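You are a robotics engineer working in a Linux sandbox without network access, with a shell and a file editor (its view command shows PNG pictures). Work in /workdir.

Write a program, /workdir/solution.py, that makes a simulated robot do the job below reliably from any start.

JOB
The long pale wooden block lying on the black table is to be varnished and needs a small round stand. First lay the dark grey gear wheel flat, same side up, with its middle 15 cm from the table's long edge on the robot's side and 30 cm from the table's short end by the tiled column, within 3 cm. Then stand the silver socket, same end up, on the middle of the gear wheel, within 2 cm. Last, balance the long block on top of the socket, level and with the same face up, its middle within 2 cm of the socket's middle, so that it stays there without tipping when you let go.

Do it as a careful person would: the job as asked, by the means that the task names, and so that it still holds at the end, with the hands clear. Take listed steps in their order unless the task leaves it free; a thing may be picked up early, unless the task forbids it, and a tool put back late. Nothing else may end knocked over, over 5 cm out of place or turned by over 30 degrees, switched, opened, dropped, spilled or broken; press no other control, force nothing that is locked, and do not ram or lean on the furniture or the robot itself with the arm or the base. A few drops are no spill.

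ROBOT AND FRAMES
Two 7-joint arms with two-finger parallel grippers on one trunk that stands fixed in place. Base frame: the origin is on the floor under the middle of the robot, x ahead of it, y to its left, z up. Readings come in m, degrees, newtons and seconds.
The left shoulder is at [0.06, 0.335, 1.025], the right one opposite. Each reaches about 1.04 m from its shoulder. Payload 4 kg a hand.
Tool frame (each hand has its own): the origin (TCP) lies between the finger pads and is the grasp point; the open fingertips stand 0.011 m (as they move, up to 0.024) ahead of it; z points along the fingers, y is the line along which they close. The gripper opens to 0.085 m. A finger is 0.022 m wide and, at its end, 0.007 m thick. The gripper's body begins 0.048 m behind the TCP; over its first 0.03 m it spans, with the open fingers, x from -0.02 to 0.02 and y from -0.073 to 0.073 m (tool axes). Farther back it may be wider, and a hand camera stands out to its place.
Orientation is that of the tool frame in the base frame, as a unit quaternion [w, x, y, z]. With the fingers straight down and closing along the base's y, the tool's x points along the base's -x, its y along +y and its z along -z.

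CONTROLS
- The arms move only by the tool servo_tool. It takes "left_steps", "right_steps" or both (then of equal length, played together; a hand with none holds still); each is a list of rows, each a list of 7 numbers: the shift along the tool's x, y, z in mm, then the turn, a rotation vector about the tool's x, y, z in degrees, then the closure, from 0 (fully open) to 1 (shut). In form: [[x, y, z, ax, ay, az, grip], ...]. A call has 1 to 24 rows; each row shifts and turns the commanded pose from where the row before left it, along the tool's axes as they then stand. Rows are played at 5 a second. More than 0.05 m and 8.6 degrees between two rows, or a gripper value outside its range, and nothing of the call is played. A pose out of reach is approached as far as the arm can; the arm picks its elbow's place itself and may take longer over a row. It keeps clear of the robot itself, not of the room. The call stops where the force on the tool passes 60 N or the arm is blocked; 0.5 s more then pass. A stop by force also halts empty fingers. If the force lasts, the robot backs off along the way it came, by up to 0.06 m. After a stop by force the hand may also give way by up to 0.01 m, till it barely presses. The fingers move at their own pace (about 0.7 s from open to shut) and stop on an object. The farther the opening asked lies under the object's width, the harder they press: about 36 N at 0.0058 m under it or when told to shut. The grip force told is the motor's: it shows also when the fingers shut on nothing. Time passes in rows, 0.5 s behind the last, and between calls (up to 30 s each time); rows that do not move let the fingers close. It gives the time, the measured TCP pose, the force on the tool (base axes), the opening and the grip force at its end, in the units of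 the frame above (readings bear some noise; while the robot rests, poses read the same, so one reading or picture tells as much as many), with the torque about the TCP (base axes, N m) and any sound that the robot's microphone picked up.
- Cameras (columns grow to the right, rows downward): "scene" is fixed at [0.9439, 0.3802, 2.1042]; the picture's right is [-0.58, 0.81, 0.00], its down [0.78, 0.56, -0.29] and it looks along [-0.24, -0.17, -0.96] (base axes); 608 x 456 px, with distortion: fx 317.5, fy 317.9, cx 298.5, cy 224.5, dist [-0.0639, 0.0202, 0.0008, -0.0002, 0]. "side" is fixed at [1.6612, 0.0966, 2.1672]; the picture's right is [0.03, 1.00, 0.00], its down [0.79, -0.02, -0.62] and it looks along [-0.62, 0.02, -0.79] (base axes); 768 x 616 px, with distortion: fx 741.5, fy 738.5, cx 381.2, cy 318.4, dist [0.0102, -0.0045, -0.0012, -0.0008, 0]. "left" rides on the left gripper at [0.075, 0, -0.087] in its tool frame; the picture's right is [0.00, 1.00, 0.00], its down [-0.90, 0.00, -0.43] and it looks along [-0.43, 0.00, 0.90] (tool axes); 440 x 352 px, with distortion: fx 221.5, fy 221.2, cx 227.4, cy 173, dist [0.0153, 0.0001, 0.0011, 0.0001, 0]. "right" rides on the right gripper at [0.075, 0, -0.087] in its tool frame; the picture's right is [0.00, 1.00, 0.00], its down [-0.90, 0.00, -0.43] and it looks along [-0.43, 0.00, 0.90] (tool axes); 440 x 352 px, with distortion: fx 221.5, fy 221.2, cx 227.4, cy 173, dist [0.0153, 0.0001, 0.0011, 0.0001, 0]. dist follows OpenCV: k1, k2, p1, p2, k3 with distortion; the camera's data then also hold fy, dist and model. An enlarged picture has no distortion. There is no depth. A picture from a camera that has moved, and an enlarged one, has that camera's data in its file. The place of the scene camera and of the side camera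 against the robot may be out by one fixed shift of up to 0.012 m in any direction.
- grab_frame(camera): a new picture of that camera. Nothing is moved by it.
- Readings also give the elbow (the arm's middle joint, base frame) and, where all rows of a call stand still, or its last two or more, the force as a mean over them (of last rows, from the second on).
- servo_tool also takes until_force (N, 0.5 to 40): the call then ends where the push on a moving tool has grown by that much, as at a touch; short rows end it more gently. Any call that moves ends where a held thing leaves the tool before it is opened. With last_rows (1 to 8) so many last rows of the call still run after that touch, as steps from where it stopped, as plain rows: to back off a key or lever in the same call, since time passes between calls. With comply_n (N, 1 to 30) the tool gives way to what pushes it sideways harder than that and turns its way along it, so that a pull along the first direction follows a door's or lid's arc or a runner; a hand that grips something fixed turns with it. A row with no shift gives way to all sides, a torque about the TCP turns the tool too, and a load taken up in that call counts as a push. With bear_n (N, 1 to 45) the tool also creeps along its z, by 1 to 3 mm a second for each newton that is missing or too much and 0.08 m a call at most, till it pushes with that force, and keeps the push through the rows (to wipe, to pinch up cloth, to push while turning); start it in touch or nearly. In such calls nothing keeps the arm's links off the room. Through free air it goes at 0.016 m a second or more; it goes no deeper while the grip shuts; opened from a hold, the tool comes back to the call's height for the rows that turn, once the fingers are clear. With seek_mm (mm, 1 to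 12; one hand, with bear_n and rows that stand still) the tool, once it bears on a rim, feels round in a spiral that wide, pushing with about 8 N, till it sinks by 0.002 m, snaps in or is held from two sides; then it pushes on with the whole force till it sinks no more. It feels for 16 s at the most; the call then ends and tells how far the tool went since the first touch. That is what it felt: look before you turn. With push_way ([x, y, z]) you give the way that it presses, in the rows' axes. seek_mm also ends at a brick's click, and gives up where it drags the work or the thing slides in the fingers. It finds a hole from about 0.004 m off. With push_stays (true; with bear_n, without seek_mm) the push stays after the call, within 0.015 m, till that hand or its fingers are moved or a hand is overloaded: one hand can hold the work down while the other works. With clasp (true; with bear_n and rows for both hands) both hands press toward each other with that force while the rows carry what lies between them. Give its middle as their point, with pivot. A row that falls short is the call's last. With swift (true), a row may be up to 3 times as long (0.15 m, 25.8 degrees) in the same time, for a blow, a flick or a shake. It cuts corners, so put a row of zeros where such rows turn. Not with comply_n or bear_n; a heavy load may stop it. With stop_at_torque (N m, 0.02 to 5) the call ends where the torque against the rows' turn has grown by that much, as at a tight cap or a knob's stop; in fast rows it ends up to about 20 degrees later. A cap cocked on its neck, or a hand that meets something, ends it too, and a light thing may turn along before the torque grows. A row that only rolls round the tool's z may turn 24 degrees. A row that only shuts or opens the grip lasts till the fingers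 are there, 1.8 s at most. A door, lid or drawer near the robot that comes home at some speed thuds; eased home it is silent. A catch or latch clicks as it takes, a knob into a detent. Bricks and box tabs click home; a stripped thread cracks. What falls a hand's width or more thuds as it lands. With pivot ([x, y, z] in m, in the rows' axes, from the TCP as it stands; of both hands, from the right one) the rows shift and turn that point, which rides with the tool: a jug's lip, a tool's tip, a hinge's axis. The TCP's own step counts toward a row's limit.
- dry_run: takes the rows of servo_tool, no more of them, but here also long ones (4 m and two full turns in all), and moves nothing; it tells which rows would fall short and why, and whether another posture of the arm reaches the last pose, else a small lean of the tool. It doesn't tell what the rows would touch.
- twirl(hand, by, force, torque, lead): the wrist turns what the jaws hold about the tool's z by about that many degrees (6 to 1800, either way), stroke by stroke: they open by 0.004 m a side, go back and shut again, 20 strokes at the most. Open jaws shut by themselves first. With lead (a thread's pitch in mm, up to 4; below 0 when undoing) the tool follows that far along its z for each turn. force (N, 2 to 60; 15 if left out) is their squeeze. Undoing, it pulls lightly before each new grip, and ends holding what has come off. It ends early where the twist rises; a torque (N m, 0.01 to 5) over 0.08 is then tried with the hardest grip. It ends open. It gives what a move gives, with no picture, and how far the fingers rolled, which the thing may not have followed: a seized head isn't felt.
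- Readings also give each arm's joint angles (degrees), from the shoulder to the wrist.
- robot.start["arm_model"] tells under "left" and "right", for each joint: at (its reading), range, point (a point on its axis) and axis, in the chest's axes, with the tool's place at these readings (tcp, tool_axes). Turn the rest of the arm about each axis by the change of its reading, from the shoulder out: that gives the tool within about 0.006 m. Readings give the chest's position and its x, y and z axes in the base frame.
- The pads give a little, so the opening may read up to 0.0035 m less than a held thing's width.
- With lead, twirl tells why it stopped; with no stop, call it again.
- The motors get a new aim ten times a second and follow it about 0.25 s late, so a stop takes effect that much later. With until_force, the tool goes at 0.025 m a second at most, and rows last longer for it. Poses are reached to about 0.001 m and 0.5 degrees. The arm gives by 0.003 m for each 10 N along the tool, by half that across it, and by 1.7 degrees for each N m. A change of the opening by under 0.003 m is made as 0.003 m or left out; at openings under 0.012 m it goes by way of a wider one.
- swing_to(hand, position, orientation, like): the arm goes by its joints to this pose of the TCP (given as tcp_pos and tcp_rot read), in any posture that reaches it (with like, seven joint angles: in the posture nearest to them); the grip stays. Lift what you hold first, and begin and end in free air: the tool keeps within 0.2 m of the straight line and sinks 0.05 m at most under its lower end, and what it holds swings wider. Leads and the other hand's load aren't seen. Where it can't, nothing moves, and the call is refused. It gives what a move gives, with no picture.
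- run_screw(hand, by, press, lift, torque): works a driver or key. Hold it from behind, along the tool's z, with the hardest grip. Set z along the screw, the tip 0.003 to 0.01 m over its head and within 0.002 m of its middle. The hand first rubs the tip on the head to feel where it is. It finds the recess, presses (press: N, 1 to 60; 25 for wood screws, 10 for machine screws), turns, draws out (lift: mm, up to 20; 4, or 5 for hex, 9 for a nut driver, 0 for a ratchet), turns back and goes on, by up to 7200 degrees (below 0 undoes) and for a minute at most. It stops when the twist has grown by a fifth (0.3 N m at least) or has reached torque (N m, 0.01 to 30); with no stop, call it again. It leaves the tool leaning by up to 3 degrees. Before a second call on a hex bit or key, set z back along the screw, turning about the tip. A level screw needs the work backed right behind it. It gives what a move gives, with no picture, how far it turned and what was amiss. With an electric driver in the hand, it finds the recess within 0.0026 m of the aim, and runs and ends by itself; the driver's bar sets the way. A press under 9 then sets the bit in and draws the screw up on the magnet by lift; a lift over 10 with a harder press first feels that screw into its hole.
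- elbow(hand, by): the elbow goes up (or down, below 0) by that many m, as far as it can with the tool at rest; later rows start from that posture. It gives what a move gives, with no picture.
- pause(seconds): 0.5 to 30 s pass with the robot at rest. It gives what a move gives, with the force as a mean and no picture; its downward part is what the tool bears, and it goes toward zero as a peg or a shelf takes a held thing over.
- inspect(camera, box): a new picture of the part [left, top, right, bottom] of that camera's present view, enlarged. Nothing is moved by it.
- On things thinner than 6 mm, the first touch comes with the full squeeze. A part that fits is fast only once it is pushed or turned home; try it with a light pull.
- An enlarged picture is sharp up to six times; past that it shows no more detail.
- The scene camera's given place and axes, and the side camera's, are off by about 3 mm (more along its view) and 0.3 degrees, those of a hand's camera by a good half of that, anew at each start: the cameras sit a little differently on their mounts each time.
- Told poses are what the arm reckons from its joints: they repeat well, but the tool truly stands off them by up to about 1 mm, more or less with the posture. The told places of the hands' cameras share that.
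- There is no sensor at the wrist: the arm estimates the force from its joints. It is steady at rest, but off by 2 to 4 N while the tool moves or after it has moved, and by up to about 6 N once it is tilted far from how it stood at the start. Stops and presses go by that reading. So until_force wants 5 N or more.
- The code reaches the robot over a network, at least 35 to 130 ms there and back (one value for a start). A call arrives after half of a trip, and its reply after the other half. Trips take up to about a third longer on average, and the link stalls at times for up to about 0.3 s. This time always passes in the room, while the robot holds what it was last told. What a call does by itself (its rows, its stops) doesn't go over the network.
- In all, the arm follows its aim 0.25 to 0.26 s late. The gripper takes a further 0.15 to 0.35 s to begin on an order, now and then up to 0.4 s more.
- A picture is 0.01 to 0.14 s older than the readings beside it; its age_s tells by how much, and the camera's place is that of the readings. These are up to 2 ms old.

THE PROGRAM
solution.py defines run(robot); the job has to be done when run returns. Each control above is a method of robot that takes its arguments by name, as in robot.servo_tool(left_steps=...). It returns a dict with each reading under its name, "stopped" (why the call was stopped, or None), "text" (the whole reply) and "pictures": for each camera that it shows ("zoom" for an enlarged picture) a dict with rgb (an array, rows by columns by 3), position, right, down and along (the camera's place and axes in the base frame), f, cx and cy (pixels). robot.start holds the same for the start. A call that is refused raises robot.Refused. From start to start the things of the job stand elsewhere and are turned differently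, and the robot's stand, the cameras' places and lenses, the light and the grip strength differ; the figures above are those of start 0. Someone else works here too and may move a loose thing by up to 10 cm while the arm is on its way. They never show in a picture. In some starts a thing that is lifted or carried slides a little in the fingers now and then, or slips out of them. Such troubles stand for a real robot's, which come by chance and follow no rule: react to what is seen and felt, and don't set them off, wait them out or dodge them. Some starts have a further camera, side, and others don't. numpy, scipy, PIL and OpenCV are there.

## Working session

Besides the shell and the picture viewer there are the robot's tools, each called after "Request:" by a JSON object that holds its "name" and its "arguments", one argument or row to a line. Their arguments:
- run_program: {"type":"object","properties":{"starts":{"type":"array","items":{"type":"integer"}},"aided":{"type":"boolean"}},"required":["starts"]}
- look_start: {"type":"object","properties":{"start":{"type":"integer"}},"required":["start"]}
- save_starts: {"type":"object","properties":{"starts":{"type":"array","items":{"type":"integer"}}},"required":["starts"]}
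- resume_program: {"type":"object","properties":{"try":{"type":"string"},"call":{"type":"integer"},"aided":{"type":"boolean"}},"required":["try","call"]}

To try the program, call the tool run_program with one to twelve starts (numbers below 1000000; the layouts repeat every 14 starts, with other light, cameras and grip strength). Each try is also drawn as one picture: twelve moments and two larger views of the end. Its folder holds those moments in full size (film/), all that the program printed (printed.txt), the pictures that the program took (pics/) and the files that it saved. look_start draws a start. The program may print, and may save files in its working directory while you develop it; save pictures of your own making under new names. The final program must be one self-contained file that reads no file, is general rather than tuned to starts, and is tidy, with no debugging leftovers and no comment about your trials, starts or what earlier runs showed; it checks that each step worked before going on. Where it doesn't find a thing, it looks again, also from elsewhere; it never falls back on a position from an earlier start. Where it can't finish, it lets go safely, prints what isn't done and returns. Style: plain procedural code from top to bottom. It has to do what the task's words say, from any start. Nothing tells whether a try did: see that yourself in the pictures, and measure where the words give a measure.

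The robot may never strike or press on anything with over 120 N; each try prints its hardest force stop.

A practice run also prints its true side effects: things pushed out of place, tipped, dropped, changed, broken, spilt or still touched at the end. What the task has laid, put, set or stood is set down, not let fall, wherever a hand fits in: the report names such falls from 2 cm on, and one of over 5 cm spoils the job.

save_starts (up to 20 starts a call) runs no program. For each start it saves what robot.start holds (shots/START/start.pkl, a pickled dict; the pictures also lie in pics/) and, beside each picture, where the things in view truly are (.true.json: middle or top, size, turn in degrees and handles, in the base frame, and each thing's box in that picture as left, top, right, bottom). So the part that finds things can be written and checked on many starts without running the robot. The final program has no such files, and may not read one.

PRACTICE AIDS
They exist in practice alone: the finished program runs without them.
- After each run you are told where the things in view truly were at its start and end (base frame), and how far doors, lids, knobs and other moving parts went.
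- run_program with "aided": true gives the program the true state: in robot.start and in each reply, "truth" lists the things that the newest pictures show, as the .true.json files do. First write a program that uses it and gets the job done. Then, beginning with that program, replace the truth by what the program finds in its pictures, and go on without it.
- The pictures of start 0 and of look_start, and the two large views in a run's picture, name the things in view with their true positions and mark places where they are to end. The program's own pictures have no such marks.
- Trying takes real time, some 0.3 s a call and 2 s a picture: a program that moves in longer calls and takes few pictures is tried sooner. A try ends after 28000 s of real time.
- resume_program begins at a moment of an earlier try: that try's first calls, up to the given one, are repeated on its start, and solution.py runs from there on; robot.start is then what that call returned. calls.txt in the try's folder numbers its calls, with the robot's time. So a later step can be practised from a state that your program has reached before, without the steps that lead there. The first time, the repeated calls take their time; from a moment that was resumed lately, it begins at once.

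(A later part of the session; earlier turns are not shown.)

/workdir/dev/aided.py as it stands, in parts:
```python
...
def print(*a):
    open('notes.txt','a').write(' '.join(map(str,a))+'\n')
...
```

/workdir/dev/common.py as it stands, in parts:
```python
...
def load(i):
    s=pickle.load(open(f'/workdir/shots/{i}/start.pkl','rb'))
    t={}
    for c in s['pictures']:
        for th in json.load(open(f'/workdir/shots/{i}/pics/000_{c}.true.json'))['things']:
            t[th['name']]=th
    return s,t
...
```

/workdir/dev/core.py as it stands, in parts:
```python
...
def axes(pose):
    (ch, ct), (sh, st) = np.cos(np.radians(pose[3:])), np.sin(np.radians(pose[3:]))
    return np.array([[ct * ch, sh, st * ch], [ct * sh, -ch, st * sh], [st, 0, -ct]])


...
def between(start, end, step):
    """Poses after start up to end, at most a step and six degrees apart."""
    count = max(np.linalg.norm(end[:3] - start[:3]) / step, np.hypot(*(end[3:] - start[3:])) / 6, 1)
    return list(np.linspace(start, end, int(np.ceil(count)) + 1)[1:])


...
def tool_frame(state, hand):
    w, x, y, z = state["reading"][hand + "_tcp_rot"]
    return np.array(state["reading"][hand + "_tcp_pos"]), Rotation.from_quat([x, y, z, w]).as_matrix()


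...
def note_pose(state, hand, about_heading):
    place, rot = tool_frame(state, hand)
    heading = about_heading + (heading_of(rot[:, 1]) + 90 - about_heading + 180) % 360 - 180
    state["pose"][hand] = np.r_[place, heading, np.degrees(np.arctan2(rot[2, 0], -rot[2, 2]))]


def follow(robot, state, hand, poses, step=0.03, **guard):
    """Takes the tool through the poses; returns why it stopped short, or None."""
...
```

Request:
{"name": "run_program", "arguments": {
  "starts": [85,86,87,88,89,90,91,92,93,94,95,96]
}}

```text
start 85: the program ran to its end; ended at 235 s after 176 calls; force stops 0; side effects: none; picture: runs/009_start85/film.png
truly, at the start (base frame, m): gear wheel middle [0.925, -0.289, 0.811], turned -4.0 degrees; far black table top top [0.747, 0.165, 0.8], turned 0.0 degrees; socket middle [0.618, -0.221, 0.819], turned -142.0 degrees; wooden block middle [0.624, 0.19, 0.825], turned 88.0 degrees
truly, at the end (base frame, m): gear wheel middle [0.637, -0.128, 0.811], turned 42.0 degrees; far black table top top [0.747, 0.165, 0.8], turned 0.0 degrees; socket middle [0.64, -0.125, 0.845], turned -174.0 degrees; wooden block middle [0.642, -0.123, 0.889], turned 140.0 degrees
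Done: the gear wheel laid at its place
Done: the socket stood on the gear wheel
Done: the long block balanced on the socket

start 86: the program ran to its end; ended at 169 s after 116 calls; force stops 0; side effects: none; picture: runs/009_start86/film.png
truly, at the start (base frame, m): gear wheel middle [0.902, -0.229, 0.811], turned -15.0 degrees; far black table top top [0.798, 0.165, 0.8], turned 0.0 degrees; socket middle [0.803, 0.097, 0.819], turned 46.0 degrees; wooden block middle [0.625, 0.215, 0.825], turned 88.0 degrees
truly, at the end (base frame, m): gear wheel middle [0.688, -0.126, 0.811], turned -10.0 degrees; far black table top top [0.798, 0.165, 0.8], turned 0.0 degrees; socket middle [0.689, -0.126, 0.845], turned 37.0 degrees; wooden block middle [0.687, -0.125, 0.889], turned 40.0 degrees
Done: the gear wheel laid at its place
Done: the socket stood on the gear wheel
Done: the long block balanced on the socket

start 87: the program ran to its end; ended at 194 s after 139 calls; force stops 0; side effects: none; picture: runs/009_start87/film.png
truly, at the start (base frame, m): gear wheel middle [0.834, -0.059, 0.811], turned -41.0 degrees; far black table top top [0.797, 0.165, 0.8], turned 0.0 degrees; socket middle [0.801, 0.059, 0.819], turned 146.0 degrees; wooden block middle [0.661, 0.167, 0.825], turned 88.0 degrees
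truly, at the end (base frame, m): gear wheel middle [0.686, -0.127, 0.811], turned -32.0 degrees; far black table top top [0.797, 0.165, 0.8], turned 0.0 degrees; socket middle [0.686, -0.127, 0.845], turned 136.0 degrees; wooden block middle [0.687, -0.127, 0.889], turned 140.0 degrees
Done: the gear wheel laid at its place
Done: the socket stood on the gear wheel
Done: the long block balanced on the socket

start 88: the program ran to its end; ended at 128 s after 82 calls; force stops 0; side effects: none; picture: runs/009_start88/film.png
truly, at the start (base frame, m): gear wheel middle [0.87, -0.444, 0.811], turned 177.0 degrees; far black table top top [0.797, 0.115, 0.8], turned 0.0 degrees; socket middle [0.982, -0.002, 0.819], turned 69.0 degrees; wooden block middle [0.588, -0.013, 0.825], turned 88.0 degrees
truly, at the end (base frame, m): gear wheel middle [0.687, -0.177, 0.811], turned 166.0 degrees; far black table top top [0.797, 0.115, 0.8], turned 0.0 degrees; socket middle [0.685, -0.178, 0.845], turned 69.0 degrees; wooden block middle [0.683, -0.177, 0.889], turned 40.0 degrees
Done: the gear wheel laid at its place
Done: the socket stood on the gear wheel
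Done: the long block balanced on the socket

start 89: the program ran to its end; ended at 115 s after 78 calls; force stops 0; side effects: none; picture: runs/009_start89/film.png
truly, at the start (base frame, m): gear wheel middle [0.7, -0.01, 0.811], turned -93.0 degrees; far black table top top [0.797, 0.215, 0.8], turned 0.0 degrees; socket middle [0.87, -0.036, 0.819], turned -140.0 degrees; wooden block middle [0.563, 0.202, 0.825], turned 88.0 degrees
truly, at the end (base frame, m): gear wheel middle [0.689, -0.076, 0.811], turned -103.0 degrees; far black table top top [0.797, 0.215, 0.8], turned 0.0 degrees; socket middle [0.69, -0.076, 0.845], turned -171.0 degrees; wooden block middle [0.692, -0.075, 0.889], turned 40.0 degrees
Done: the gear wheel laid at its place
Done: the socket stood on the gear wheel
Done: the long block balanced on the socket

start 90: the program ran to its end; ended at 437 s after 572 calls; force stops 0; side effects: none; picture: runs/009_start90/film.png
truly, at the start (base frame, m): gear wheel middle [0.751, 0.001, 0.811], turned 22.0 degrees; far black table top top [0.747, 0.215, 0.8], turned 0.0 degrees; socket middle [0.962, -0.112, 0.819], turned 34.0 degrees; wooden block middle [0.646, 0.212, 0.825], turned 88.0 degrees
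truly, at the end (base frame, m): gear wheel middle [0.64, -0.077, 0.811], turned 22.0 degrees; far black table top top [0.747, 0.215, 0.8], turned 0.0 degrees; socket middle [0.68, -0.161, 0.819], turned 94.0 degrees; wooden block middle [0.646, 0.212, 0.825], turned 88.0 degrees
Done: the gear wheel laid at its place
Not done: the socket stood on the gear wheel
Not done: the long block balanced on the socket

start 91: the program ran to its end; ended at 148 s after 98 calls; force stops 0; side effects: none; picture: runs/009_start91/film.png
truly, at the start (base frame, m): gear wheel middle [0.635, -0.345, 0.811], turned 55.0 degrees; far black table top top [0.748, 0.165, 0.8], turned 0.0 degrees; socket middle [0.785, -0.134, 0.819], turned 76.0 degrees; wooden block middle [0.662, 0.099, 0.825], turned 88.0 degrees
truly, at the end (base frame, m): gear wheel middle [0.638, -0.129, 0.811], turned 84.0 degrees; far black table top top [0.748, 0.165, 0.8], turned 0.0 degrees; socket middle [0.636, -0.129, 0.845], turned 74.0 degrees; wooden block middle [0.641, -0.131, 0.889], turned -170.0 degrees
Done: the gear wheel laid at its place
Done: the socket stood on the gear wheel
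Done: the long block balanced on the socket

start 92: the program ran to its end; ended at 310 s after 263 calls; force stops 0; side effects: none; picture: runs/009_start92/film.png
truly, at the start (base frame, m): gear wheel middle [0.757, -0.223, 0.811], turned -87.0 degrees; far black table top top [0.748, 0.215, 0.8], turned 0.0 degrees; socket middle [0.99, -0.042, 0.819], turned -28.0 degrees; wooden block middle [0.542, 0.104, 0.825], turned 88.0 degrees
truly, at the end (base frame, m): gear wheel middle [0.638, -0.077, 0.811], turned -67.0 degrees; far black table top top [0.748, 0.215, 0.8], turned 0.0 degrees; socket middle [0.639, -0.077, 0.845], turned -44.0 degrees; wooden block middle [0.542, 0.104, 0.825], turned 88.0 degrees
Done: the gear wheel laid at its place
Done: the socket stood on the gear wheel
Not done: the long block balanced on the socket

start 93: the program ran to its end; ended at 751 s after 462 calls; force stops 0; side effects: none; picture: runs/009_start93/film.png
truly, at the start (base frame, m): gear wheel middle [0.911, -0.222, 0.811], turned 16.0 degrees; far black table top top [0.798, 0.215, 0.8], turned 0.0 degrees; socket middle [0.953, 0.031, 0.819], turned 157.0 degrees; wooden block middle [0.736, 0.237, 0.825], turned 88.0 degrees
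truly, at the end (base frame, m): gear wheel middle [0.686, -0.078, 0.811], turned -4.0 degrees; far black table top top [0.798, 0.215, 0.8], turned 0.0 degrees; socket middle [0.687, -0.079, 0.845], turned 157.0 degrees; wooden block middle [0.716, 0.071, 0.825], turned 160.0 degrees
Done: the gear wheel laid at its place
Done: the socket stood on the gear wheel
Not done: the long block balanced on the socket

start 94: the program ran to its end; ended at 140 s after 100 calls; force stops 0; side effects: none; picture: runs/009_start94/film.png
truly, at the start (base frame, m): gear wheel middle [0.94, -0.314, 0.811], turned 33.0 degrees; far black table top top [0.747, 0.165, 0.8], turned 0.0 degrees; socket middle [0.629, -0.232, 0.819], turned -139.0 degrees; wooden block middle [0.528, 0.034, 0.825], turned 88.0 degrees
truly, at the end (base frame, m): gear wheel middle [0.637, -0.126, 0.811], turned 3.0 degrees; far black table top top [0.747, 0.165, 0.8], turned 0.0 degrees; socket middle [0.639, -0.125, 0.845], turned -159.0 degrees; wooden block middle [0.639, -0.124, 0.889], turned 50.0 degrees
Done: the gear wheel laid at its place
Done: the socket stood on the gear wheel
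Done: the long block balanced on the socket

start 95: the program ran to its end; ended at 113 s after 77 calls; force stops 0; side effects: none; picture: runs/009_start95/film.png
truly, at the start (base frame, m): gear wheel middle [0.545, -0.17, 0.811], turned -155.0 degrees; far black table top top [0.747, 0.165, 0.8], turned 0.0 degrees; socket middle [0.755, -0.093, 0.819], turned 120.0 degrees; wooden block middle [0.763, 0.121, 0.825], turned 88.0 degrees
truly, at the end (base frame, m): gear wheel middle [0.633, -0.127, 0.811], turned -155.0 degrees; far black table top top [0.747, 0.165, 0.8], turned 0.0 degrees; socket middle [0.634, -0.127, 0.845], turned 136.0 degrees; wooden block middle [0.632, -0.13, 0.889], turned 129.0 degrees
Done: the gear wheel laid at its place
Done: the socket stood on the gear wheel
Done: the long block balanced on the socket

start 96: the program ran to its end; ended at 1003 s after 1078 calls; force stops 0; side effects: none; picture: runs/009_start96/film.png
truly, at the start (base frame, m): gear wheel middle [0.886, -0.125, 0.811], turned -76.0 degrees; far black table top top [0.698, 0.365, 0.8], turned 0.0 degrees; socket middle [0.862, -0.01, 0.819], turned -156.0 degrees; wooden block middle [0.701, 0.207, 0.825], turned 88.0 degrees
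truly, at the end (base frame, m): gear wheel middle [0.886, -0.125, 0.811], turned -76.0 degrees; far black table top top [0.698, 0.365, 0.8], turned 0.0 degrees; socket middle [0.862, -0.01, 0.819], turned -156.0 degrees; wooden block middle [0.701, 0.207, 0.825], turned 88.0 degrees
Not done: the gear wheel laid at its place
Not done: the socket stood on the gear wheel
Not done: the long block balanced on the socket
```

```bash
cd /workdir && python3 dev/chk.py 009 | cut -c1-700
```

```text
009_start85 right gear |36.8 SLIP|39.5 set_down!|59.1 close_in!|right gear |right socket |96.8 SLIP|100.0 set_down!|right socket |left block |182.8 close_in!|187.6 close_in!|192.4 close_in!|197.3 close_in!|202.2 close_in!|207.0 close_in!|left block 
009_start86 right gear |35.7 SLIP|38.5 set_down!|right gear |58.5 SLIP|61.3 set_down!|right gear |left socket |right block 
009_start87 31.9 close_in!|right gear |42.6 SLIP|44.9 set_down!|right gear |64.7 SLIP|67.1 set_down!|right gear |89.0 SLIP|91.8 set_down!|right gear |left socket |left block 
009_start88 right gear |right socket |right block 
009_start89 right gear |right socket |right block 
009_start90 left gear |right socket |63.7 SLIP|68.6 line_up!|82.8 REACH|84.8 REACH|86.7 REACH|88.6 REACH|90.6 REACH|92.5 REACH|94.4 REACH|96.2 REACH|96.2 pick_up!|102.9 REACH|104.8 REACH|106.6 REACH|108.5 REACH|110.3 REACH|112.2 REACH|114.0 REACH|116.0 REACH|116.0 pick_up!|122.6 REACH|124.7 REACH|126.6 REACH|128.4 REACH|130.2 REACH|132.1 REACH|134.0 REACH|135.9 REACH|135.9 pick_up!|142.3 REACH|144.2 REACH|146.0 REACH|147.9 REACH|149.7 REACH|151.6 REACH|153.5 REACH|155.3 REACH|155.3 pick_up!|162.0 REACH|163.8 REACH|165.7 REACH|167.5 REACH|169.4 REACH|171.3 REACH|173.1 REACH|175.0 REACH|175.0 pick_up!|181.4 REACH|183.3 REACH|185.1 REACH|187.0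 REACH|188.9 REACH|190.8 REACH|192.7 REACH|194.6 REA
009_start91 right gear |right socket |left block |right block 
009_start92 right gear |right socket |63.3 SLIP|68.7 line_up!|right socket |113.6 REACH|115.1 REACH|116.6 REACH|118.1 REACH|119.6 REACH|121.1 REACH|122.6 REACH|124.1 REACH|124.1 pick_up!|132.9 REACH|132.9 lost!|132.9 pick_up!|142.1 REACH|142.1 lost!|142.1 pick_up!|150.9 REACH|152.4 REACH|153.9 REACH|155.4 REACH|155.4 lost!|155.4 pick_up!|164.2 REACH|164.2 lost!|164.2 pick_up!|173.2 REACH|174.7 REACH|176.2 REACH|177.8 REACH|179.2 REACH|180.8 REACH|182.3 REACH|183.8 REACH|183.8 pick_up!|192.4 REACH|193.9 REACH|195.4 REACH|196.9 REACH|198.4 REACH|199.9 REACH|201.4 REACH|202.9 REACH|202.9 pick_up!|211.8 REACH|211.8 lost!|211.8 pick_up!|220.8 REACH|220.8 lost!|220.8 pick_up!|229.7 REACH|231.2 REA
009_start93 right gear |left socket |86.5 set_down!|95.8 set_down!|right socket |left block |159.7 REACH|159.7 set_down!|left block |196.3 REACH|196.3 set_down!|left block |231.3 REACH|231.3 set_down!|left block |266.1 REACH|266.1 set_down!|left block |304.1 REACH|304.1 set_down!|left block |339.3 REACH|339.3 set_down!|left block |374.2 REACH|374.2 set_down!|left block |409.4 REACH|409.4 set_down!|left block |444.3 REACH|444.3 set_down!|left block |480.5 REACH|480.5 set_down!|left block |516.6 REACH|516.6 set_down!|left block |553.1 REACH|553.1 set_down!|left block |589.2 REACH|589.2 set_down!|left block |625.5 REACH|625.5 set_down!|left block |662.7 REACH|662.7 set_down!|left block |697.8 R
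009_start94 right gear |37.0 SLIP|40.1 set_down!|right gear |right socket |right block 
009_start95 right gear |right socket |left block 
009_start96 34.8 close_in!|37.8 close_in!|44.5 close_in!|51.0 close_in!|57.3 close_in!|63.9 close_in!|70.3 close_in!|70.3 pick_up!|86.5 close_in!|93.5 close_in!|100.0 close_in!|106.4 close_in!|112.8 close_in!|119.3 close_in!|125.5 close_in!|125.5 pick_up!|141.6 close_in!|148.1 close_in!|154.5 close_in!|161.3 close_in!|168.0 close_in!|174.3 close_in!|177.5 close_in!|177.5 pick_up!|193.7 close_in!|200.3 close_in!|206.7 close_in!|213.1 close_in!|219.5 close_in!|222.8 close_in!|229.2 close_in!|229.2 pick_up!|245.0 close_in!|251.6 close_in!|254.7 close_in!|261.1 close_in!|267.7 close_in!|270.7 close_in!|276.9 close_in!|276.9 pick_up!|289.7 close_in!|294.2 close_in!|297.2 close_in!|304.3 close_in!
```

```bash
cd /workdir && for s in 90 92 93; do echo "== $s"; grep -n -m1 -B7 -A3 "out of reach" runs/009_start$s/notes.txt | cut -c1-300; done; echo == 96; grep -n -m2 -B14 "close_in() = False" runs/009_start96/notes.txt | cut -c1-260
```

```text
== 90
117-  78.7     settle socket([0.6465 -0.1513 0.819] hd 18.7 up [0. 0. 1.] match=0.11 outline=0.24 details=0.24)
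118-  78.7   - confirm(socket([0.6367 -0.1661 0.819] hd 18.7 up [0. 0. 1.] ), 0.0150) = None  [0.0s]
119-  78.7     (call 53 inspect {'camera': 'scene', 'box': [291, 74, 470, 209]})
120-  78.7   - find_socket([0.6367 -0.1661 0.819], 0.1700) = socket([0.6801 -0.1613 0.819] hd 0.0 up [0. 0. 1.] match=0.80 outline=0.92 details=0.71)  [0.1s]
121-  78.7 < survey() = None sander([0.8821 0.2021 0.8175] hd 92.0 up [0. 0. 1.] match=0.96); block([0.6482 0.2075 0.825] hd 87.5 up [0. 0. 1.] match=0.94 outline=0.97 details=0.96); gear([0.639 -0.0778 0.813] hd 7.7 up [0. 0. 1.] match=0.90 outline=1.00 details=0.94 measured=1.00); socket([0.6801 -
122-  78.7 > pick_up(socket)
123-  78.7   - choose_plan(socket) = plan(right socket goal=True open=0.068 grasp=[0.6801 -0.1613 0.8281 -40. 0.] place=[0.639 -0.0778 0.8541 0. 0.] cost=0.8 off=[0. 0. 0.0091])  [0.7s]
124:  82.8   - follow(right, [[0.3975 -0.2967 1.0605 0.229 0.1141], [0.6801 -0.1613 0.98 -40. 0.], [0.6801 -0.1613 0.9281 -40. 0.]], 0.0350) = out of reach at [0.5871 -0.2074 1.0046 -26.8 -0.3343] w=0.0684 F=[-0.3, -0.4, 0.3] [0.0s]
125-  82.8   > look_again(socket)
126-  82.8       (call 55 grab_frame {'camera': 'right'})
127-  82.8       (call 56 inspect {'camera': 'right', 'box': [82, 21, 225, 136]})
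== 92
188- 108.7   - confirm(gear([0.6397 -0.0755 0.813] hd 8.2 up [0. 0. 1.] match=0.78 outline=1.00 details=0.95 measured=1.00), 0.0150) = gear([0.6406 -0.073 0.813] hd 7.8 up [0. 0. 1.] match=0.77 outline=1.00 details=0.56 measured=1.00)  [0.0s]
189- 108.7     (call 81 inspect {'camera': 'scene', 'box': [312, 105, 438, 200]})
190- 108.7     settle socket([0.6413 -0.073 0.845] hd 0.0 up [0. 0. 1.] match=0.84 outline=0.92 details=0.94 measured=1.00)
191- 108.7   - confirm(socket([0.6405 -0.0754 0.845] hd 0.0 up [0. 0. 1.] match=0.67 outline=0.96 details=0.91 measured=1.00), 0.0150) = socket([0.6413 -0.073 0.845] hd 0.0 up [0. 0. 1.] match=0.84 outline=0.92 details=0.94 measured=1.00)  [0.0s]
192- 108.7 < survey() = None sander([0.8832 0.2091 0.8175] hd 88.0 up [0. 0. 1.] match=0.97); block([0.5444 0.1065 0.825] hd 87.5 up [0. 0. 1.] match=0.92 outline=0.96 details=0.95); gear([0.6397 -0.0755 0.813] hd 8.2 up [0. 0. 1.] match=0.78 outline=1.00 details=0.95 measured=1.00); socket([0.6405 
193- 108.7 > pick_up(block)
194- 108.7   - choose_plan(block) = plan(right block goal=True open=0.085 grasp=[0.5444 0.1061 0.8361 87.5 5.] place=[0.6403 -0.0757 0.9001 50. 5.] cost=0.7 off=[-0.0006 0. 0.0111])  [0.3s]
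195: 113.6   - follow(right, [[0.3966 -0.2948 1.0593 -0.2296 0.4586], [0.5446 0.1104 1.0172 87.5 5.], [0.5446 0.1104 1.0172 87.5 5.]], 0.0350) = out of reach at [0.5164 0.0369 1.0244 71.4 4.2] w=0.0851 F=[0.1, 0.4, 1.1] [0.0s]
196- 113.6   > look_again(block)
197- 113.6       (call 83 grab_frame {'camera': 'right'})
198- 113.6     - find_block([0.5444 0.1065 0.825], 0.1400) = block([0.5417 0.105 0.825] hd 88.1 up [0. 0. 1.] match=0.83 outline=0.96 details=0.97)  [0.2s]
== 93
248- 157.6         fit block([0.7117 0.0302 0.9081] hd 139.2 up [-0. 0. 1.] outline=0.78 details=0.00)
249- 157.6         fit block([0.7117 0.0301 0.9081] hd 139.2 up [-0. 0. 1.] outline=0.78 details=0.00)
250- 157.6         fit block([0.7117 0.0301 0.9081] hd 139.2 up [-0. 0. 1.] outline=0.77 details=0.00)
251- 157.6         fit block([0.7116 0.0301 0.9077] hd 139.3 up [-0.01 0.01 1.] outline=0.78 details=0.00)
252- 157.6     < measure_hold() = True plan(left block goal=True open=0.085 grasp=[0.7356 0.2401 0.8378 -92. 20.] place=[0.685 -0.0787 0.9018 -40. 20.] cost=5.2 off=[-0.0034 -0. 0.0134]) [0.1s]
253- 157.6   < line_up() = True  [0.5s]
254- 157.6   > set_down(plan(left block goal=True open=0.085 grasp=[0.7356 0.2401 0.8378 -92. 20.] place=[0.6853 -0.0744 0.9028 -40. 20.] cost=5.2 off=[-0.0034 -0. 0.0134]))
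255: 159.7     - follow(left, route10 [0.7101 0.0305 0.9215 -40.5 20.]..[0.6853 -0.0744 0.9228 -40. 20.] zmax 0.923 zmin 0.883, 0.0210) = out of reach at [0.7145 0.0256 0.9207 -40. 20.] w=0.0601 F=[2.5, -2.3, -4.1] [0.0s]
256- 159.7   < set_down() = False  [0.3s]
257- 159.7   > set_down(plan(left block goal=True open=0.085 grasp=[0.7356 0.2401 0.8378 -92. 20.] place=[0.7127 0.0729 0.8388 -40. 20.] cost=5.2 off=[-0.0034 -0. 0.0134]))
258- 162.2     - follow(left, route5 [0.7145 0.0256 0.9207 -40. 20.]..[0.7127 0.0729 0.8607 -40. 20.] zmax 0.921 zmin 0.861, 0.0210) = None at [0.7124 0.0731 0.8608 -40. 20.] w=0.0601 F=[1.4, 0.6, -5.1] [0.0s]
== 96
40-  28.3       (call 22 inspect {'camera': 'right', 'box': [140, 92, 315, 232]})
41-  28.3     - find_gear([0.8859 -0.1204 0.813], 0.0300) = gear([0.888 -0.126 0.813] hd -0.1 up [0. 0. 1.] match=0.80 outline=0.92 details=0.97)  [0.0s]
42-  28.3   < look_again() = True  [0.1s]
43-  28.3   - choose_plan(gear) = plan(right gear goal=True open=0.085 grasp=[0.8891 -0.1266 0.821 -30. 50.] place=[0.5894 0.0737 0.821 10. 50.] cost=19.0 off=[-0.0069 0. 0.0042])  [0.1s]
44-  28.3   > close_in(plan(right gear goal=True open=0.085 grasp=[0.8891 -0.1266 0.821 -30. 50.] place=[0.5894 0.0737 0.821 10. 50.] cost=19.0 off=[-0.0069 0. 0.0042]))
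45-  29.9     - follow(right, [[0.8559 -0.1074 0.8532 -30. 50.]], 0.0150) = None at [0.8562 -0.108 0.8533 -30. 49.9] w=0.0852 F=[-2.8, -0.1, -1.5] [0.0s]
46-  29.9       (call 24 grab_frame {'camera': 'right'})
47-  29.9       settle gear([0.8871 -0.1258 0.813] hd -0.5 up [0. 0. 1.] match=0.80 outline=0.73 details=0.86 measured=1.00)
48-  29.9     - confirm(gear([0.888 -0.126 0.813] hd -0.1 up [0. 0. 1.] match=0.80 outline=0.92 details=0.97 measured=1.00), 0.0100) = gear([0.8871 -0.1258 0.813] hd -0.5 up [0. 0. 1.] match=0.80 outline=0.73 details=0.86 measured=1.00)  [0.0s]
49-  32.5     - follow(right, [[0.8882 -0.1264 0.821 -30. 50.]], 0.0050) = None at [0.8878 -0.1268 0.82 -30.1 50.] w=0.0852 F=[-0.5, 0.6, -0.1] [0.0s]
50-  32.5       (call 26 grab_frame {'camera': 'right'})
51-  32.5       settle gear([0.8862 -0.1254 0.813] hd 1.2 up [0. 0. 1.] match=0.75 outline=0.43 details=0.88 measured=1.00)
52-  32.5     - confirm(gear([0.8871 -0.1258 0.813] hd -0.5 up [0. 0. 1.] match=0.80 outline=0.73 details=0.86 measured=1.00), 0.0120) = None  [0.0s]
53-  34.8     - follow(right, [[0.8613 -0.1114 0.8457 -30.1 50.], [0.8218 -0.0881 0.8853 -30. 50.]], 0.0150) = None at [0.8219 -0.0879 0.8853 -30. 50.] w=0.0852 F=[0.5, -0.7, -1.9] [0.0s]
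54:  34.8   < close_in() = False  [0.1s]
55-  34.8   > look_again(gear)
56-  34.8       (call 28 grab_frame {'camera': 'right'})
57-  34.8       (call 29 inspect {'camera': 'right', 'box': [141, 94, 313, 232]})
58-  34.8     - find_gear([0.888 -0.126 0.813], 0.0300) = gear([0.8881 -0.1258 0.813] hd -0.5 up [0. 0. 1.] match=0.79 outline=0.96 details=0.97)  [0.0s]
59-  34.8   < look_again() = True  [0.1s]
60-  34.8   - choose_plan(gear) = plan(right gear goal=True open=0.085 grasp=[0.8892 -0.1264 0.821 -30. 50.] place=[0.5894 0.0737 0.821 10. 50.] cost=19.1 off=[-0.0069 0. 0.0042])  [0.1s]
61-  34.8   > close_in(plan(right gear goal=True open=0.085 grasp=[0.8892 -0.1264 0.821 -30. 50.] place=[0.5894 0.0737 0.821 10. 50.] cost=19.1 off=[-0.0069 0. 0.0042]))
62-  36.3     - follow(right, [[0.8561 -0.1073 0.8532 -30. 50.]], 0.0150) = None at [0.8565 -0.107 0.8537 -29.9 50.] w=0.0852 F=[-1.7, -0.5, -0.9] [0.0s]
63-  36.3       (call 31 grab_frame {'camera': 'right'})
64-  36.3       settle gear([0.8872 -0.1257 0.813] hd -0.2 up [0. 0. 1.] match=0.86 outline=0.57 details=0.90 measured=1.00)
65-  36.3     - confirm(gear([0.8881 -0.1258 0.813] hd -0.5 up [0. 0. 1.] match=0.79 outline=0.96 details=0.97 measured=1.00), 0.0100) = None  [0.0s]
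66-  37.8     - follow(right, [[0.8299 -0.0917 0.8794 -29.9 50.], [0.8229 -0.0881 0.8853 -30. 50.]], 0.0150) = None at [0.8226 -0.0883 0.8849 -30.3 50.1] w=0.0852 F=[1.1, -1.5, -0.3] [0.0s]
67:  37.8   < close_in() = False  [0.0s]
```

View /workdir/runs/009_start90/film.png

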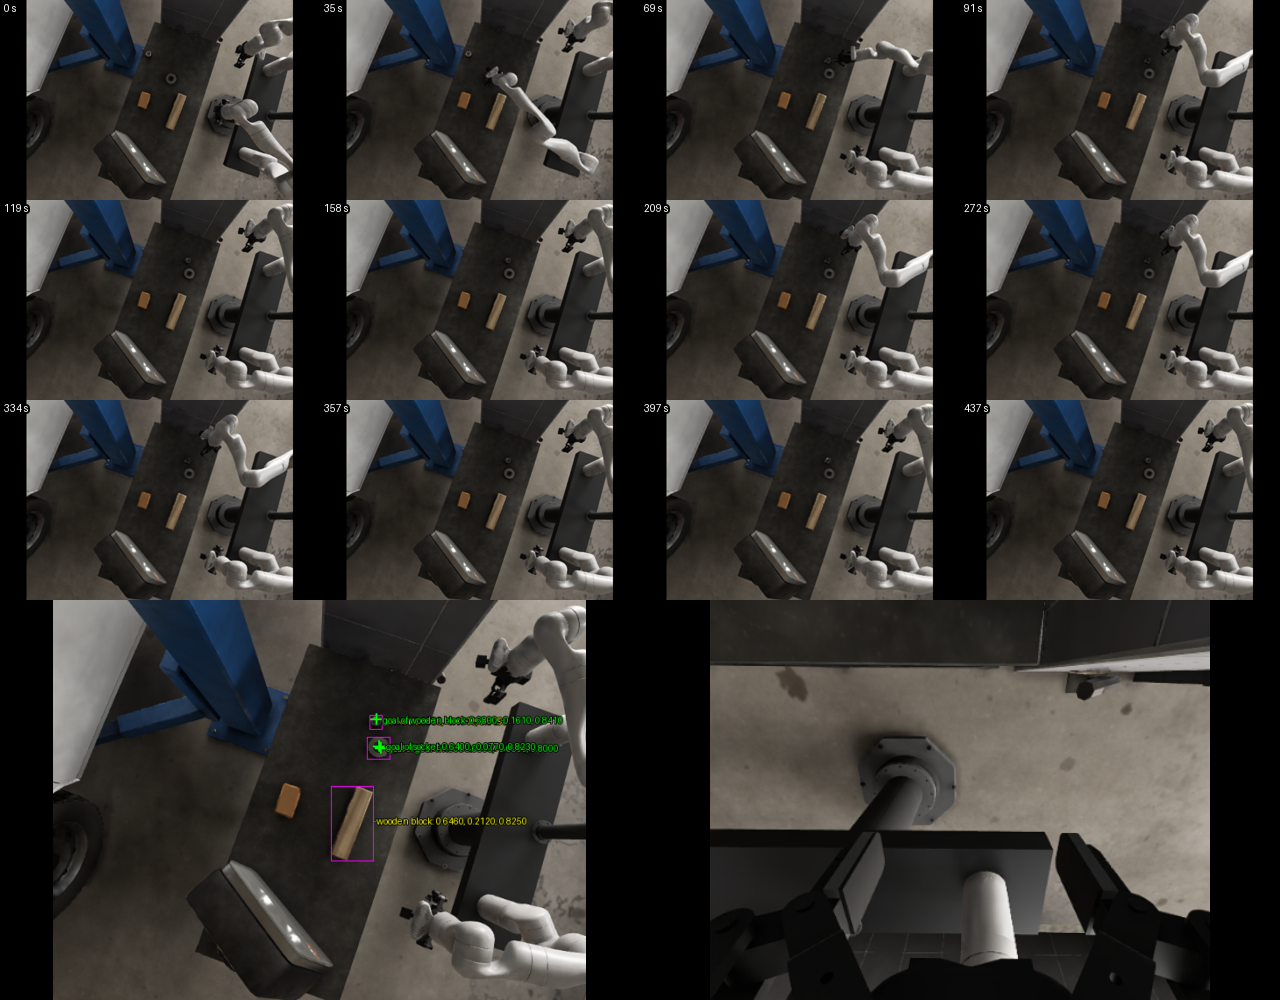

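```bash
cd /workdir && sed -n 28,60p runs/009_start90/calls.txt | cut -c1-200; ls runs/009_start90; python3 - <<'EOF'
import pickle
s=pickle.load(open('/workdir/shots/6/start.pkl','rb'))
import pprint
for h in ('left','right'):
    print(h); pprint.pprint(s['arm_model'][h],width=200)
print([k for k in s])
EOF
sed -n 88,112p runs/009_start90/notes.txt | cut -c1-250
```

```text
28 46.5 s inspect
29 47.7 s servo_tool
30 51.6 s servo_tool
31 51.7 s grab_frame
32 51.8 s inspect
33 52.0 s inspect
34 56.8 s servo_tool
35 56.9 s grab_frame
36 57.0 s inspect
37 58.6 s servo_tool
38 58.7 s grab_frame
39 58.8 s inspect
40 61.6 s servo_tool
41 61.7 s grab_frame
42 61.8 s inspect
43 63.7 s servo_tool
44 68.6 s servo_tool
45 69.4 s servo_tool
46 71.0 s servo_tool
47 72.8 s servo_tool
48 74.0 s servo_tool
49 78.7 s servo_tool
50 78.8 s grab_frame
51 78.9 s inspect
52 79.0 s inspect
53 79.2 s inspect
54 82.8 s servo_tool
55 82.9 s grab_frame
56 83.0 s inspect
57 84.8 s servo_tool
58 84.9 s grab_frame
59 85.0 s inspect
60 86.7 s servo_tool
calls.txt
film
film.png
notes.txt
pics
printed.txt
solution.py
left
{'at': [-1.13, 10.07, -25.77, 83.34, 4.17, 87.34, 155.45],
 'axis': [[0.0, 0.0, -1.0], [-0.0197, 0.9998, 0.0], [0.1748, 0.0034, 0.9846], [0.4102, 0.9088, -0.076], [0.9093, -0.414, -0.0422], [0.4142, 0.9102, -0.0033], [0.0025, -0.0048, -1.0]],
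 'point': [[0.06, 0.33, -0.1284], [0.0599, 0.3354, 0.0], [0.0965, 0.3425, 0.2071], [0.1307, 0.3374, 0.4148], [0.3176, 0.2453, 0.4065], [0.4139, 0.2013, 0.402], [0.4142, 0.2004, 0.2345]],
 'range': [[-175.0, 175.0], [-126.0, 126.0], [-175.0, 175.0], [2.0, 145.0], [-175.0, 175.0], [-117.0, 117.0], [-175.0, 175.0]],
 'slides': [False, False, False, False, False, False, False],
 'tcp': [0.4146, 0.1997, 0.0925],
 'tool_axes': [[-1.0, -0.0013, -0.0025], [-0.0013, 1.0, -0.0048], [0.0025, -0.0048, -1.0]]}
right
{'at': [-27.41, 27.53, -59.94, 84.34, 23.87, 81.73, 147.02],
 'axis': [[0.0, 0.0, 1.0], [0.4604, 0.8877, 0.0], [-0.4103, 0.2128, -0.8868], [-0.4508, 0.798, 0.4001], [-0.8293, -0.5401, 0.143], [-0.5458, 0.8379, -0.0004], [-0.001, -0.0001, 1.0]],
 'point': [[0.06, -0.33, -0.1284], [0.0575, -0.3348, 0.0], [0.1409, -0.3852, 0.1866], [0.2244, -0.4249, 0.3757], [0.3943, -0.3072, 0.3484], [0.4821, -0.2498, 0.3333], [0.4822, -0.2497, 0.1658]],
 'range': [[-175.0, 175.0], [-126.0, 126.0], [-175.0, 175.0], [2.0, 145.0], [-175.0, 175.0], [-117.0, 117.0], [-175.0, 175.0]],
 'slides': [False, False, False, False, False, False, False],
 'tcp': [0.4823, -0.2497, 0.0238],
 'tool_axes': [[-1.0, -0.0017, -0.001], [-0.0017, 1.0, 0.0001], [0.001, 0.0001, -1.0]]}
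['stopped', 'text', 'time_s', 'left_tcp_pos', 'left_tcp_rot', 'left_wrist_force', 'left_torque', 'left_grip_width', 'left_grasp_force', 'left_joint angles', 'left_elbow', 'right_tcp_pos', 'right_tcp_rot', 'right_wrist_force', 'right_torque', 'right_grip_width', 'right_grasp_force', 'right_joint angles', 'right_elbow', 'chest position', 'chest axes', 'pictures', 'arm_model']
  61.6     - follow(right, [[0.9559 -0.113 0.8283 0. 50.]], 0.0050) = None at [0.956 -0.1125 0.8299 0.4154 50.1] w=0.0684 F=[-2.3, 0.7, -1.3] [0.0s]
  61.6       (call 41 grab_frame {'camera': 'right'})
  61.6       (call 42 inspect {'camera': 'right', 'box': [127, 144, 329, 305]})
  61.6       settle socket([0.9627 -0.1131 0.819] hd 0.0 up [0. 0. 1.] match=0.63 outline=0.95 details=0.86 measured=1.00)
  61.6     - confirm(socket([0.9621 -0.113 0.819] hd 0.0 up [0. 0. 1.] match=0.64 outline=0.98 details=0.75 measured=1.00), 0.0120) = socket([0.9627 -0.1131 0.819] hd 0.0 up [0. 0. 1.] match=0.63 outline=0.95 details=0.86 measured=1.00)  [0.0s]
  63.7     - set_opening(right, 0.0000) = None w=0.0384 [0.0s]
  63.7   < close_in() = True  [0.1s]
  63.7 < pick_up() = plan(right socket goal=True open=0.068 grasp=[0.9559 -0.1133 0.8283 0. 50.] place=[0.6332 -0.0799 0.8543 20. 50.] cost=7.2 off=[-0.0031 0. 0.0107])  [0.4s]
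  63.7 > deliver(plan(right socket goal=True open=0.068 grasp=[0.9559 -0.1133 0.8283 0. 50.] place=[0.6332 -0.0799 0.8543 20. 50.] cost=7.2 off=[-0.0031 0. 0.0107]))
  63.7   > line_up(plan(right socket goal=True open=0.068 grasp=[0.9559 -0.1133 0.8283 0. 50.] place=[0.6332 -0.0799 0.8543 20. 50.] cost=7.2 off=[-0.0031 0. 0.0107]))
  63.7       (call 44 stopped: stopped in row 20 (right hand): the held thing left the tool; the commanded pose is now the measured one | )
  68.6     - follow(right, route20 [0.9559 -0.1124 0.8483 0.415 50.2]..[0.6101 -0.1628 0.8743 20. 50.] zmax 0.874 zmin 0.848, 0.0210) = stopped in row 20 (right hand): the held thing left the tool at [0.6308 -0.1681 0.8705 18.7 50.4] w=0.0000 F=[-0.6
  68.6   < line_up() = False  [0.4s]
  68.6   > let_go(right)
  69.4     - set_opening(right, 0.0000) = None w=0.0000 [0.0s]
  71.0     - follow(right, [[0.5871 -0.183 0.9089 18.6 50.3]], 0.0150) = None at [0.5869 -0.1825 0.9081 18.7 50.4] w=0.0000 F=[-1.0, 1.7, -1.0] [0.0s]
  72.8     - set_opening(right, 0.0850) = None w=0.0852 [0.0s]
  72.8   < let_go() = None  [0.0s]
  72.8 < deliver() = None  [0.4s]
  72.8 > survey()
  74.0   - follow(right, [[0.5869 -0.1824 0.98 18.7 50.4]]) = None at [0.5869 -0.1827 0.9809 18.7 50.4] w=0.0852 F=[-1.8, 0.7, -2.2] [0.0s]
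  78.7   - follow(right, [[0.3978 -0.2968 1.06 0. 0.]], 0.0400) = None at [0.3975 -0.2967 1.0605 0.229 0.1141] w=0.0852 F=[1.4, -0.6, 1.0] [0.0s]
  78.7     (call 50 grab_frame {'camera': 'scene'})
  78.7     fit block([0.6482 0.208 0.825] hd 87.6 up [0. 0. 1.] match=0.94 outline=0.97 details=0.96)
  78.7   - confirm(block([0.6482 0.2075 0.825] hd 87.5 up [0. 0. 1.] match=0.94 outline=0.97 details=0.96), 0.0150) = block([0.6482 0.208 0.825] hd 87.6 up [0. 0. 1.] match=0.94 outline=0.97 details=0.96)  [0.0s]
```

```bash
cd /workdir && cat > dev/exp1.py <<'EOF'

def run(robot):
    out=open('notes.txt','w')
    def P(*a): print(*a,file=out,flush=True)
    r=robot.pause(seconds=0.5)
    st=dict(reading=r,pose={},opening={'right':0.085,'left':0.085},working=None)
    def J(): P('   J',st['reading']['right_joint angles'],'elbow',st['reading']['right_elbow'],np.round(st['pose']['right'],3))
    note_pose(st,'right',0); J()
    goal=np.array([0.6801,-0.1613,0.98,-40,0])
    for p in between(st['pose']['right'],goal,0.04):
        follow(robot,st,'right',[p],0.045); J()
    P(st['reading']['text'][:900])
    place,rot=tool_frame(st,'right')
    row=np.r_[1000*(goal[:3]-place)@rot,Rotation.from_matrix(rot.T@axes(goal)).as_rotvec(degrees=True),0].tolist()
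    d=robot.dry_run(right_steps=[row]); P(d['text'],[k for k in d])
    st['reading']=robot.elbow(hand='right',by=0.1); J(); P(st['reading']['text'][-400:])
    d=robot.dry_run(right_steps=[row]); P(d['text'])
    q=Rotation.from_matrix(axes(goal)).as_quat(); 
    st['reading']=robot.swing_to(hand='right',position=goal[:3].tolist(),orientation=[q[3],q[0],q[1],q[2]],like=[15,50,0,70,0,60,-50]); note_pose(st,'right',0); J(); P(st['reading']['text'][-400:])
EOF
cat dev/core.py dev/exp1.py > solution.py
```

```text
(no output)
```

Request:
{"name": "resume_program", "arguments": {
  "try": "009_start90",
  "call": 53
}}

```text
start 90: the program ran to its end; ended at 105 s after 14 calls; force stops 0; side effects: none; picture: runs/010_start90/film.png
truly, at the start (base frame, m): gear wheel middle [0.751, 0.001, 0.811], turned 22.0 degrees; far black table top top [0.747, 0.215, 0.8], turned 0.0 degrees; socket middle [0.962, -0.112, 0.819], turned 34.0 degrees; wooden block middle [0.646, 0.212, 0.825], turned 88.0 degrees
truly, at the end (base frame, m): gear wheel middle [0.64, -0.077, 0.811], turned 22.0 degrees; far black table top top [0.747, 0.215, 0.8], turned 0.0 degrees; socket middle [0.68, -0.161, 0.819], turned 94.0 degrees; wooden block middle [0.646, 0.212, 0.825], turned 88.0 degrees
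```

```bash
cd /workdir && cat runs/010_start90/notes.txt | cut -c1-700
```

```text
   J [74.2, 28.8, 103.0, 100.7, 152.0, -86.7, -147.6] elbow [0.1289, -0.133, 1.391] [ 0.398 -0.297  1.06   0.229  0.114]
   J [66.8, 33.2, 96.8, 96.6, 147.1, -88.6, -152.2] elbow [0.164, -0.1179, 1.3742] [ 0.43  -0.282  1.05  -4.701 -0.467]
   J [62.9, 37.3, 93.7, 92.7, 142.9, -89.8, -156.9] elbow [0.1889, -0.1039, 1.3561] [ 0.46  -0.267  1.043 -8.604  0.14 ]
   J [58.3, 41.3, 90.5, 87.8, 138.5, -91.9, -162.4] elbow [0.2179, -0.0962, 1.337] [  0.492  -0.252   1.034 -12.971   0.088]
   J [54.6, 45.2, 88.2, 82.4, 134.5, -93.9, -169.0] elbow [0.2449, -0.089, 1.317] [  0.524  -0.237   1.025 -17.832   0.322]
   J [51.0, 50.0, 87.7, 75.6, 129.7, -97.5, -175.7] elbow [0.2748, -0.0841, 1.29] [  0.555  -0.221   1.017 -22.148  -0.068]
   J [46.4, 66.6, 109.9, 69.5, 107.0, -115.2, -175.4] elbow [0.3379, -0.058, 1.1861] [  0.586  -0.207   1.007 -26.6     0.387]
   J [45.6, 68.4, 112.5, 69.0, 104.2, -117.3, -175.2] elbow [0.345, -0.0589, 1.1739] [  0.588  -0.205   1.005 -26.487   0.335]
   J [45.5, 68.3, 112.3, 68.8, 104.1, -117.3, -175.4] elbow [0.3461, -0.06, 1.175] [  0.589  -0.205   1.005 -26.487   0.335]
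   J [45.5, 68.4, 112.3, 69.0, 104.1, -117.2, -175.3] elbow [0.3459, -0.0588, 1.174] [  0.589  -0.205   1.004 -26.487   0.335]
time_s: 88.2
left_tcp_pos: [0.3926, 0.3984, 1.058]
left_tcp_rot: [0.002, 1.0, 0.003, 0.001]
left_wrist_force: [-0.2, 1.2, 0.2]
left_torque: [-0.32, -0.09, 0.08]
left_grip_width: 0.0852
left_grasp_force: 0.2
left_joint angles: [-39.8, 6.4, -31.0, 98.6, 3.2, 75.9, 7.8]
left_elbow: [0.0891, 0.3629, 1.443]
right_tcp_pos: [0.5888, -0.2048, 1.0044]
right_tcp_rot: [0.0, 0.973, -0.229, 0.003]
right_wrist_force: [0.5, -0.9, -0.4]
right_torque: [-0.12, 0.18, 0.0]
right_grip_width: 0.0852
right_grasp_force: 0.1
right_joint angles: [45.5, 68.4, 112.3, 69.0, 104.1, -117.2, -175.3]
right_elbow: [0.3459, -0.0588, 1.174]
right hand out of reach, approached as far as the arm can: row 1 (row 1: joint 6, 7 at its end (1 is at the shoulder); short by 0.034 m and 4.0 degrees)
right joints allow a turn about the tool's z of: [0.0, -360.0]
chest position: [0.0001, -0.0001, 1.025]
chest axes: [[1.0, 0.0, 0.0], 
right hand would fall short: row 1 (row 1: joint 6, 7 at its end (1 is at the shoulder); short by 0.103 m and 13.0 degrees; another posture of the arm reaches the last pose) ['stopped', 'text', 'right hand would fall short', 'pictures']
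   J [45.5, 68.4, 112.3, 68.9, 104.1, -117.2, -175.3] elbow [0.3459, -0.0588, 1.174] [  0.589  -0.205   1.004 -26.487   0.335]
.003]
right_wrist_force: [0.5, -0.8, -0.4]
right_torque: [-0.11, 0.16, 0.0]
right_grip_width: 0.0852
right_grasp_force: 0.1
right_joint angles: [45.5, 68.4, 112.3, 68.9, 104.1, -117.2, -175.3]
right_elbow: [0.3459, -0.0588, 1.174]
right hand out of reach, approached as far as the arm can: row 1
chest position: [0.0001, -0.0001, 1.025]
chest axes: [[1.0, 0.0, 0.0], [0.0, 1.0, 0.0], [0.0, 0.0, 1.0]]
right hand would fall short: row 1 (row 1: joint 6, 7 at its end (1 is at the shoulder); short by 0.103 m and 13.0 degrees; another posture of the arm reaches the last pose)
   J [20.7, 51.6, 18.3, 38.6, -14.2, 91.3, -49.3] elbow [0.372, -0.2192, 1.2849] [ 6.8000e-01 -1.6200e-01  9.8000e-01 -3.9986e+01  3.9000e-02]
_pos: [0.6802, -0.1616, 0.9803]
right_tcp_rot: [0.001, 0.94, -0.342, 0.0]
right_wrist_force: [1.0, -0.4, -0.8]
right_torque: [-0.14, 0.22, 0.11]
right_grip_width: 0.0852
right_grasp_force: 0.0
right_joint angles: [20.7, 51.6, 18.3, 38.6, -14.2, 91.3, -49.3]
right_elbow: [0.372, -0.2192, 1.2849]
chest position: [0.0001, -0.0001, 1.025]
chest axes: [[1.0, 0.0, 0.0], [0.0, 1.0, 0.0], [0.0, 0.0, 1.0]]
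```

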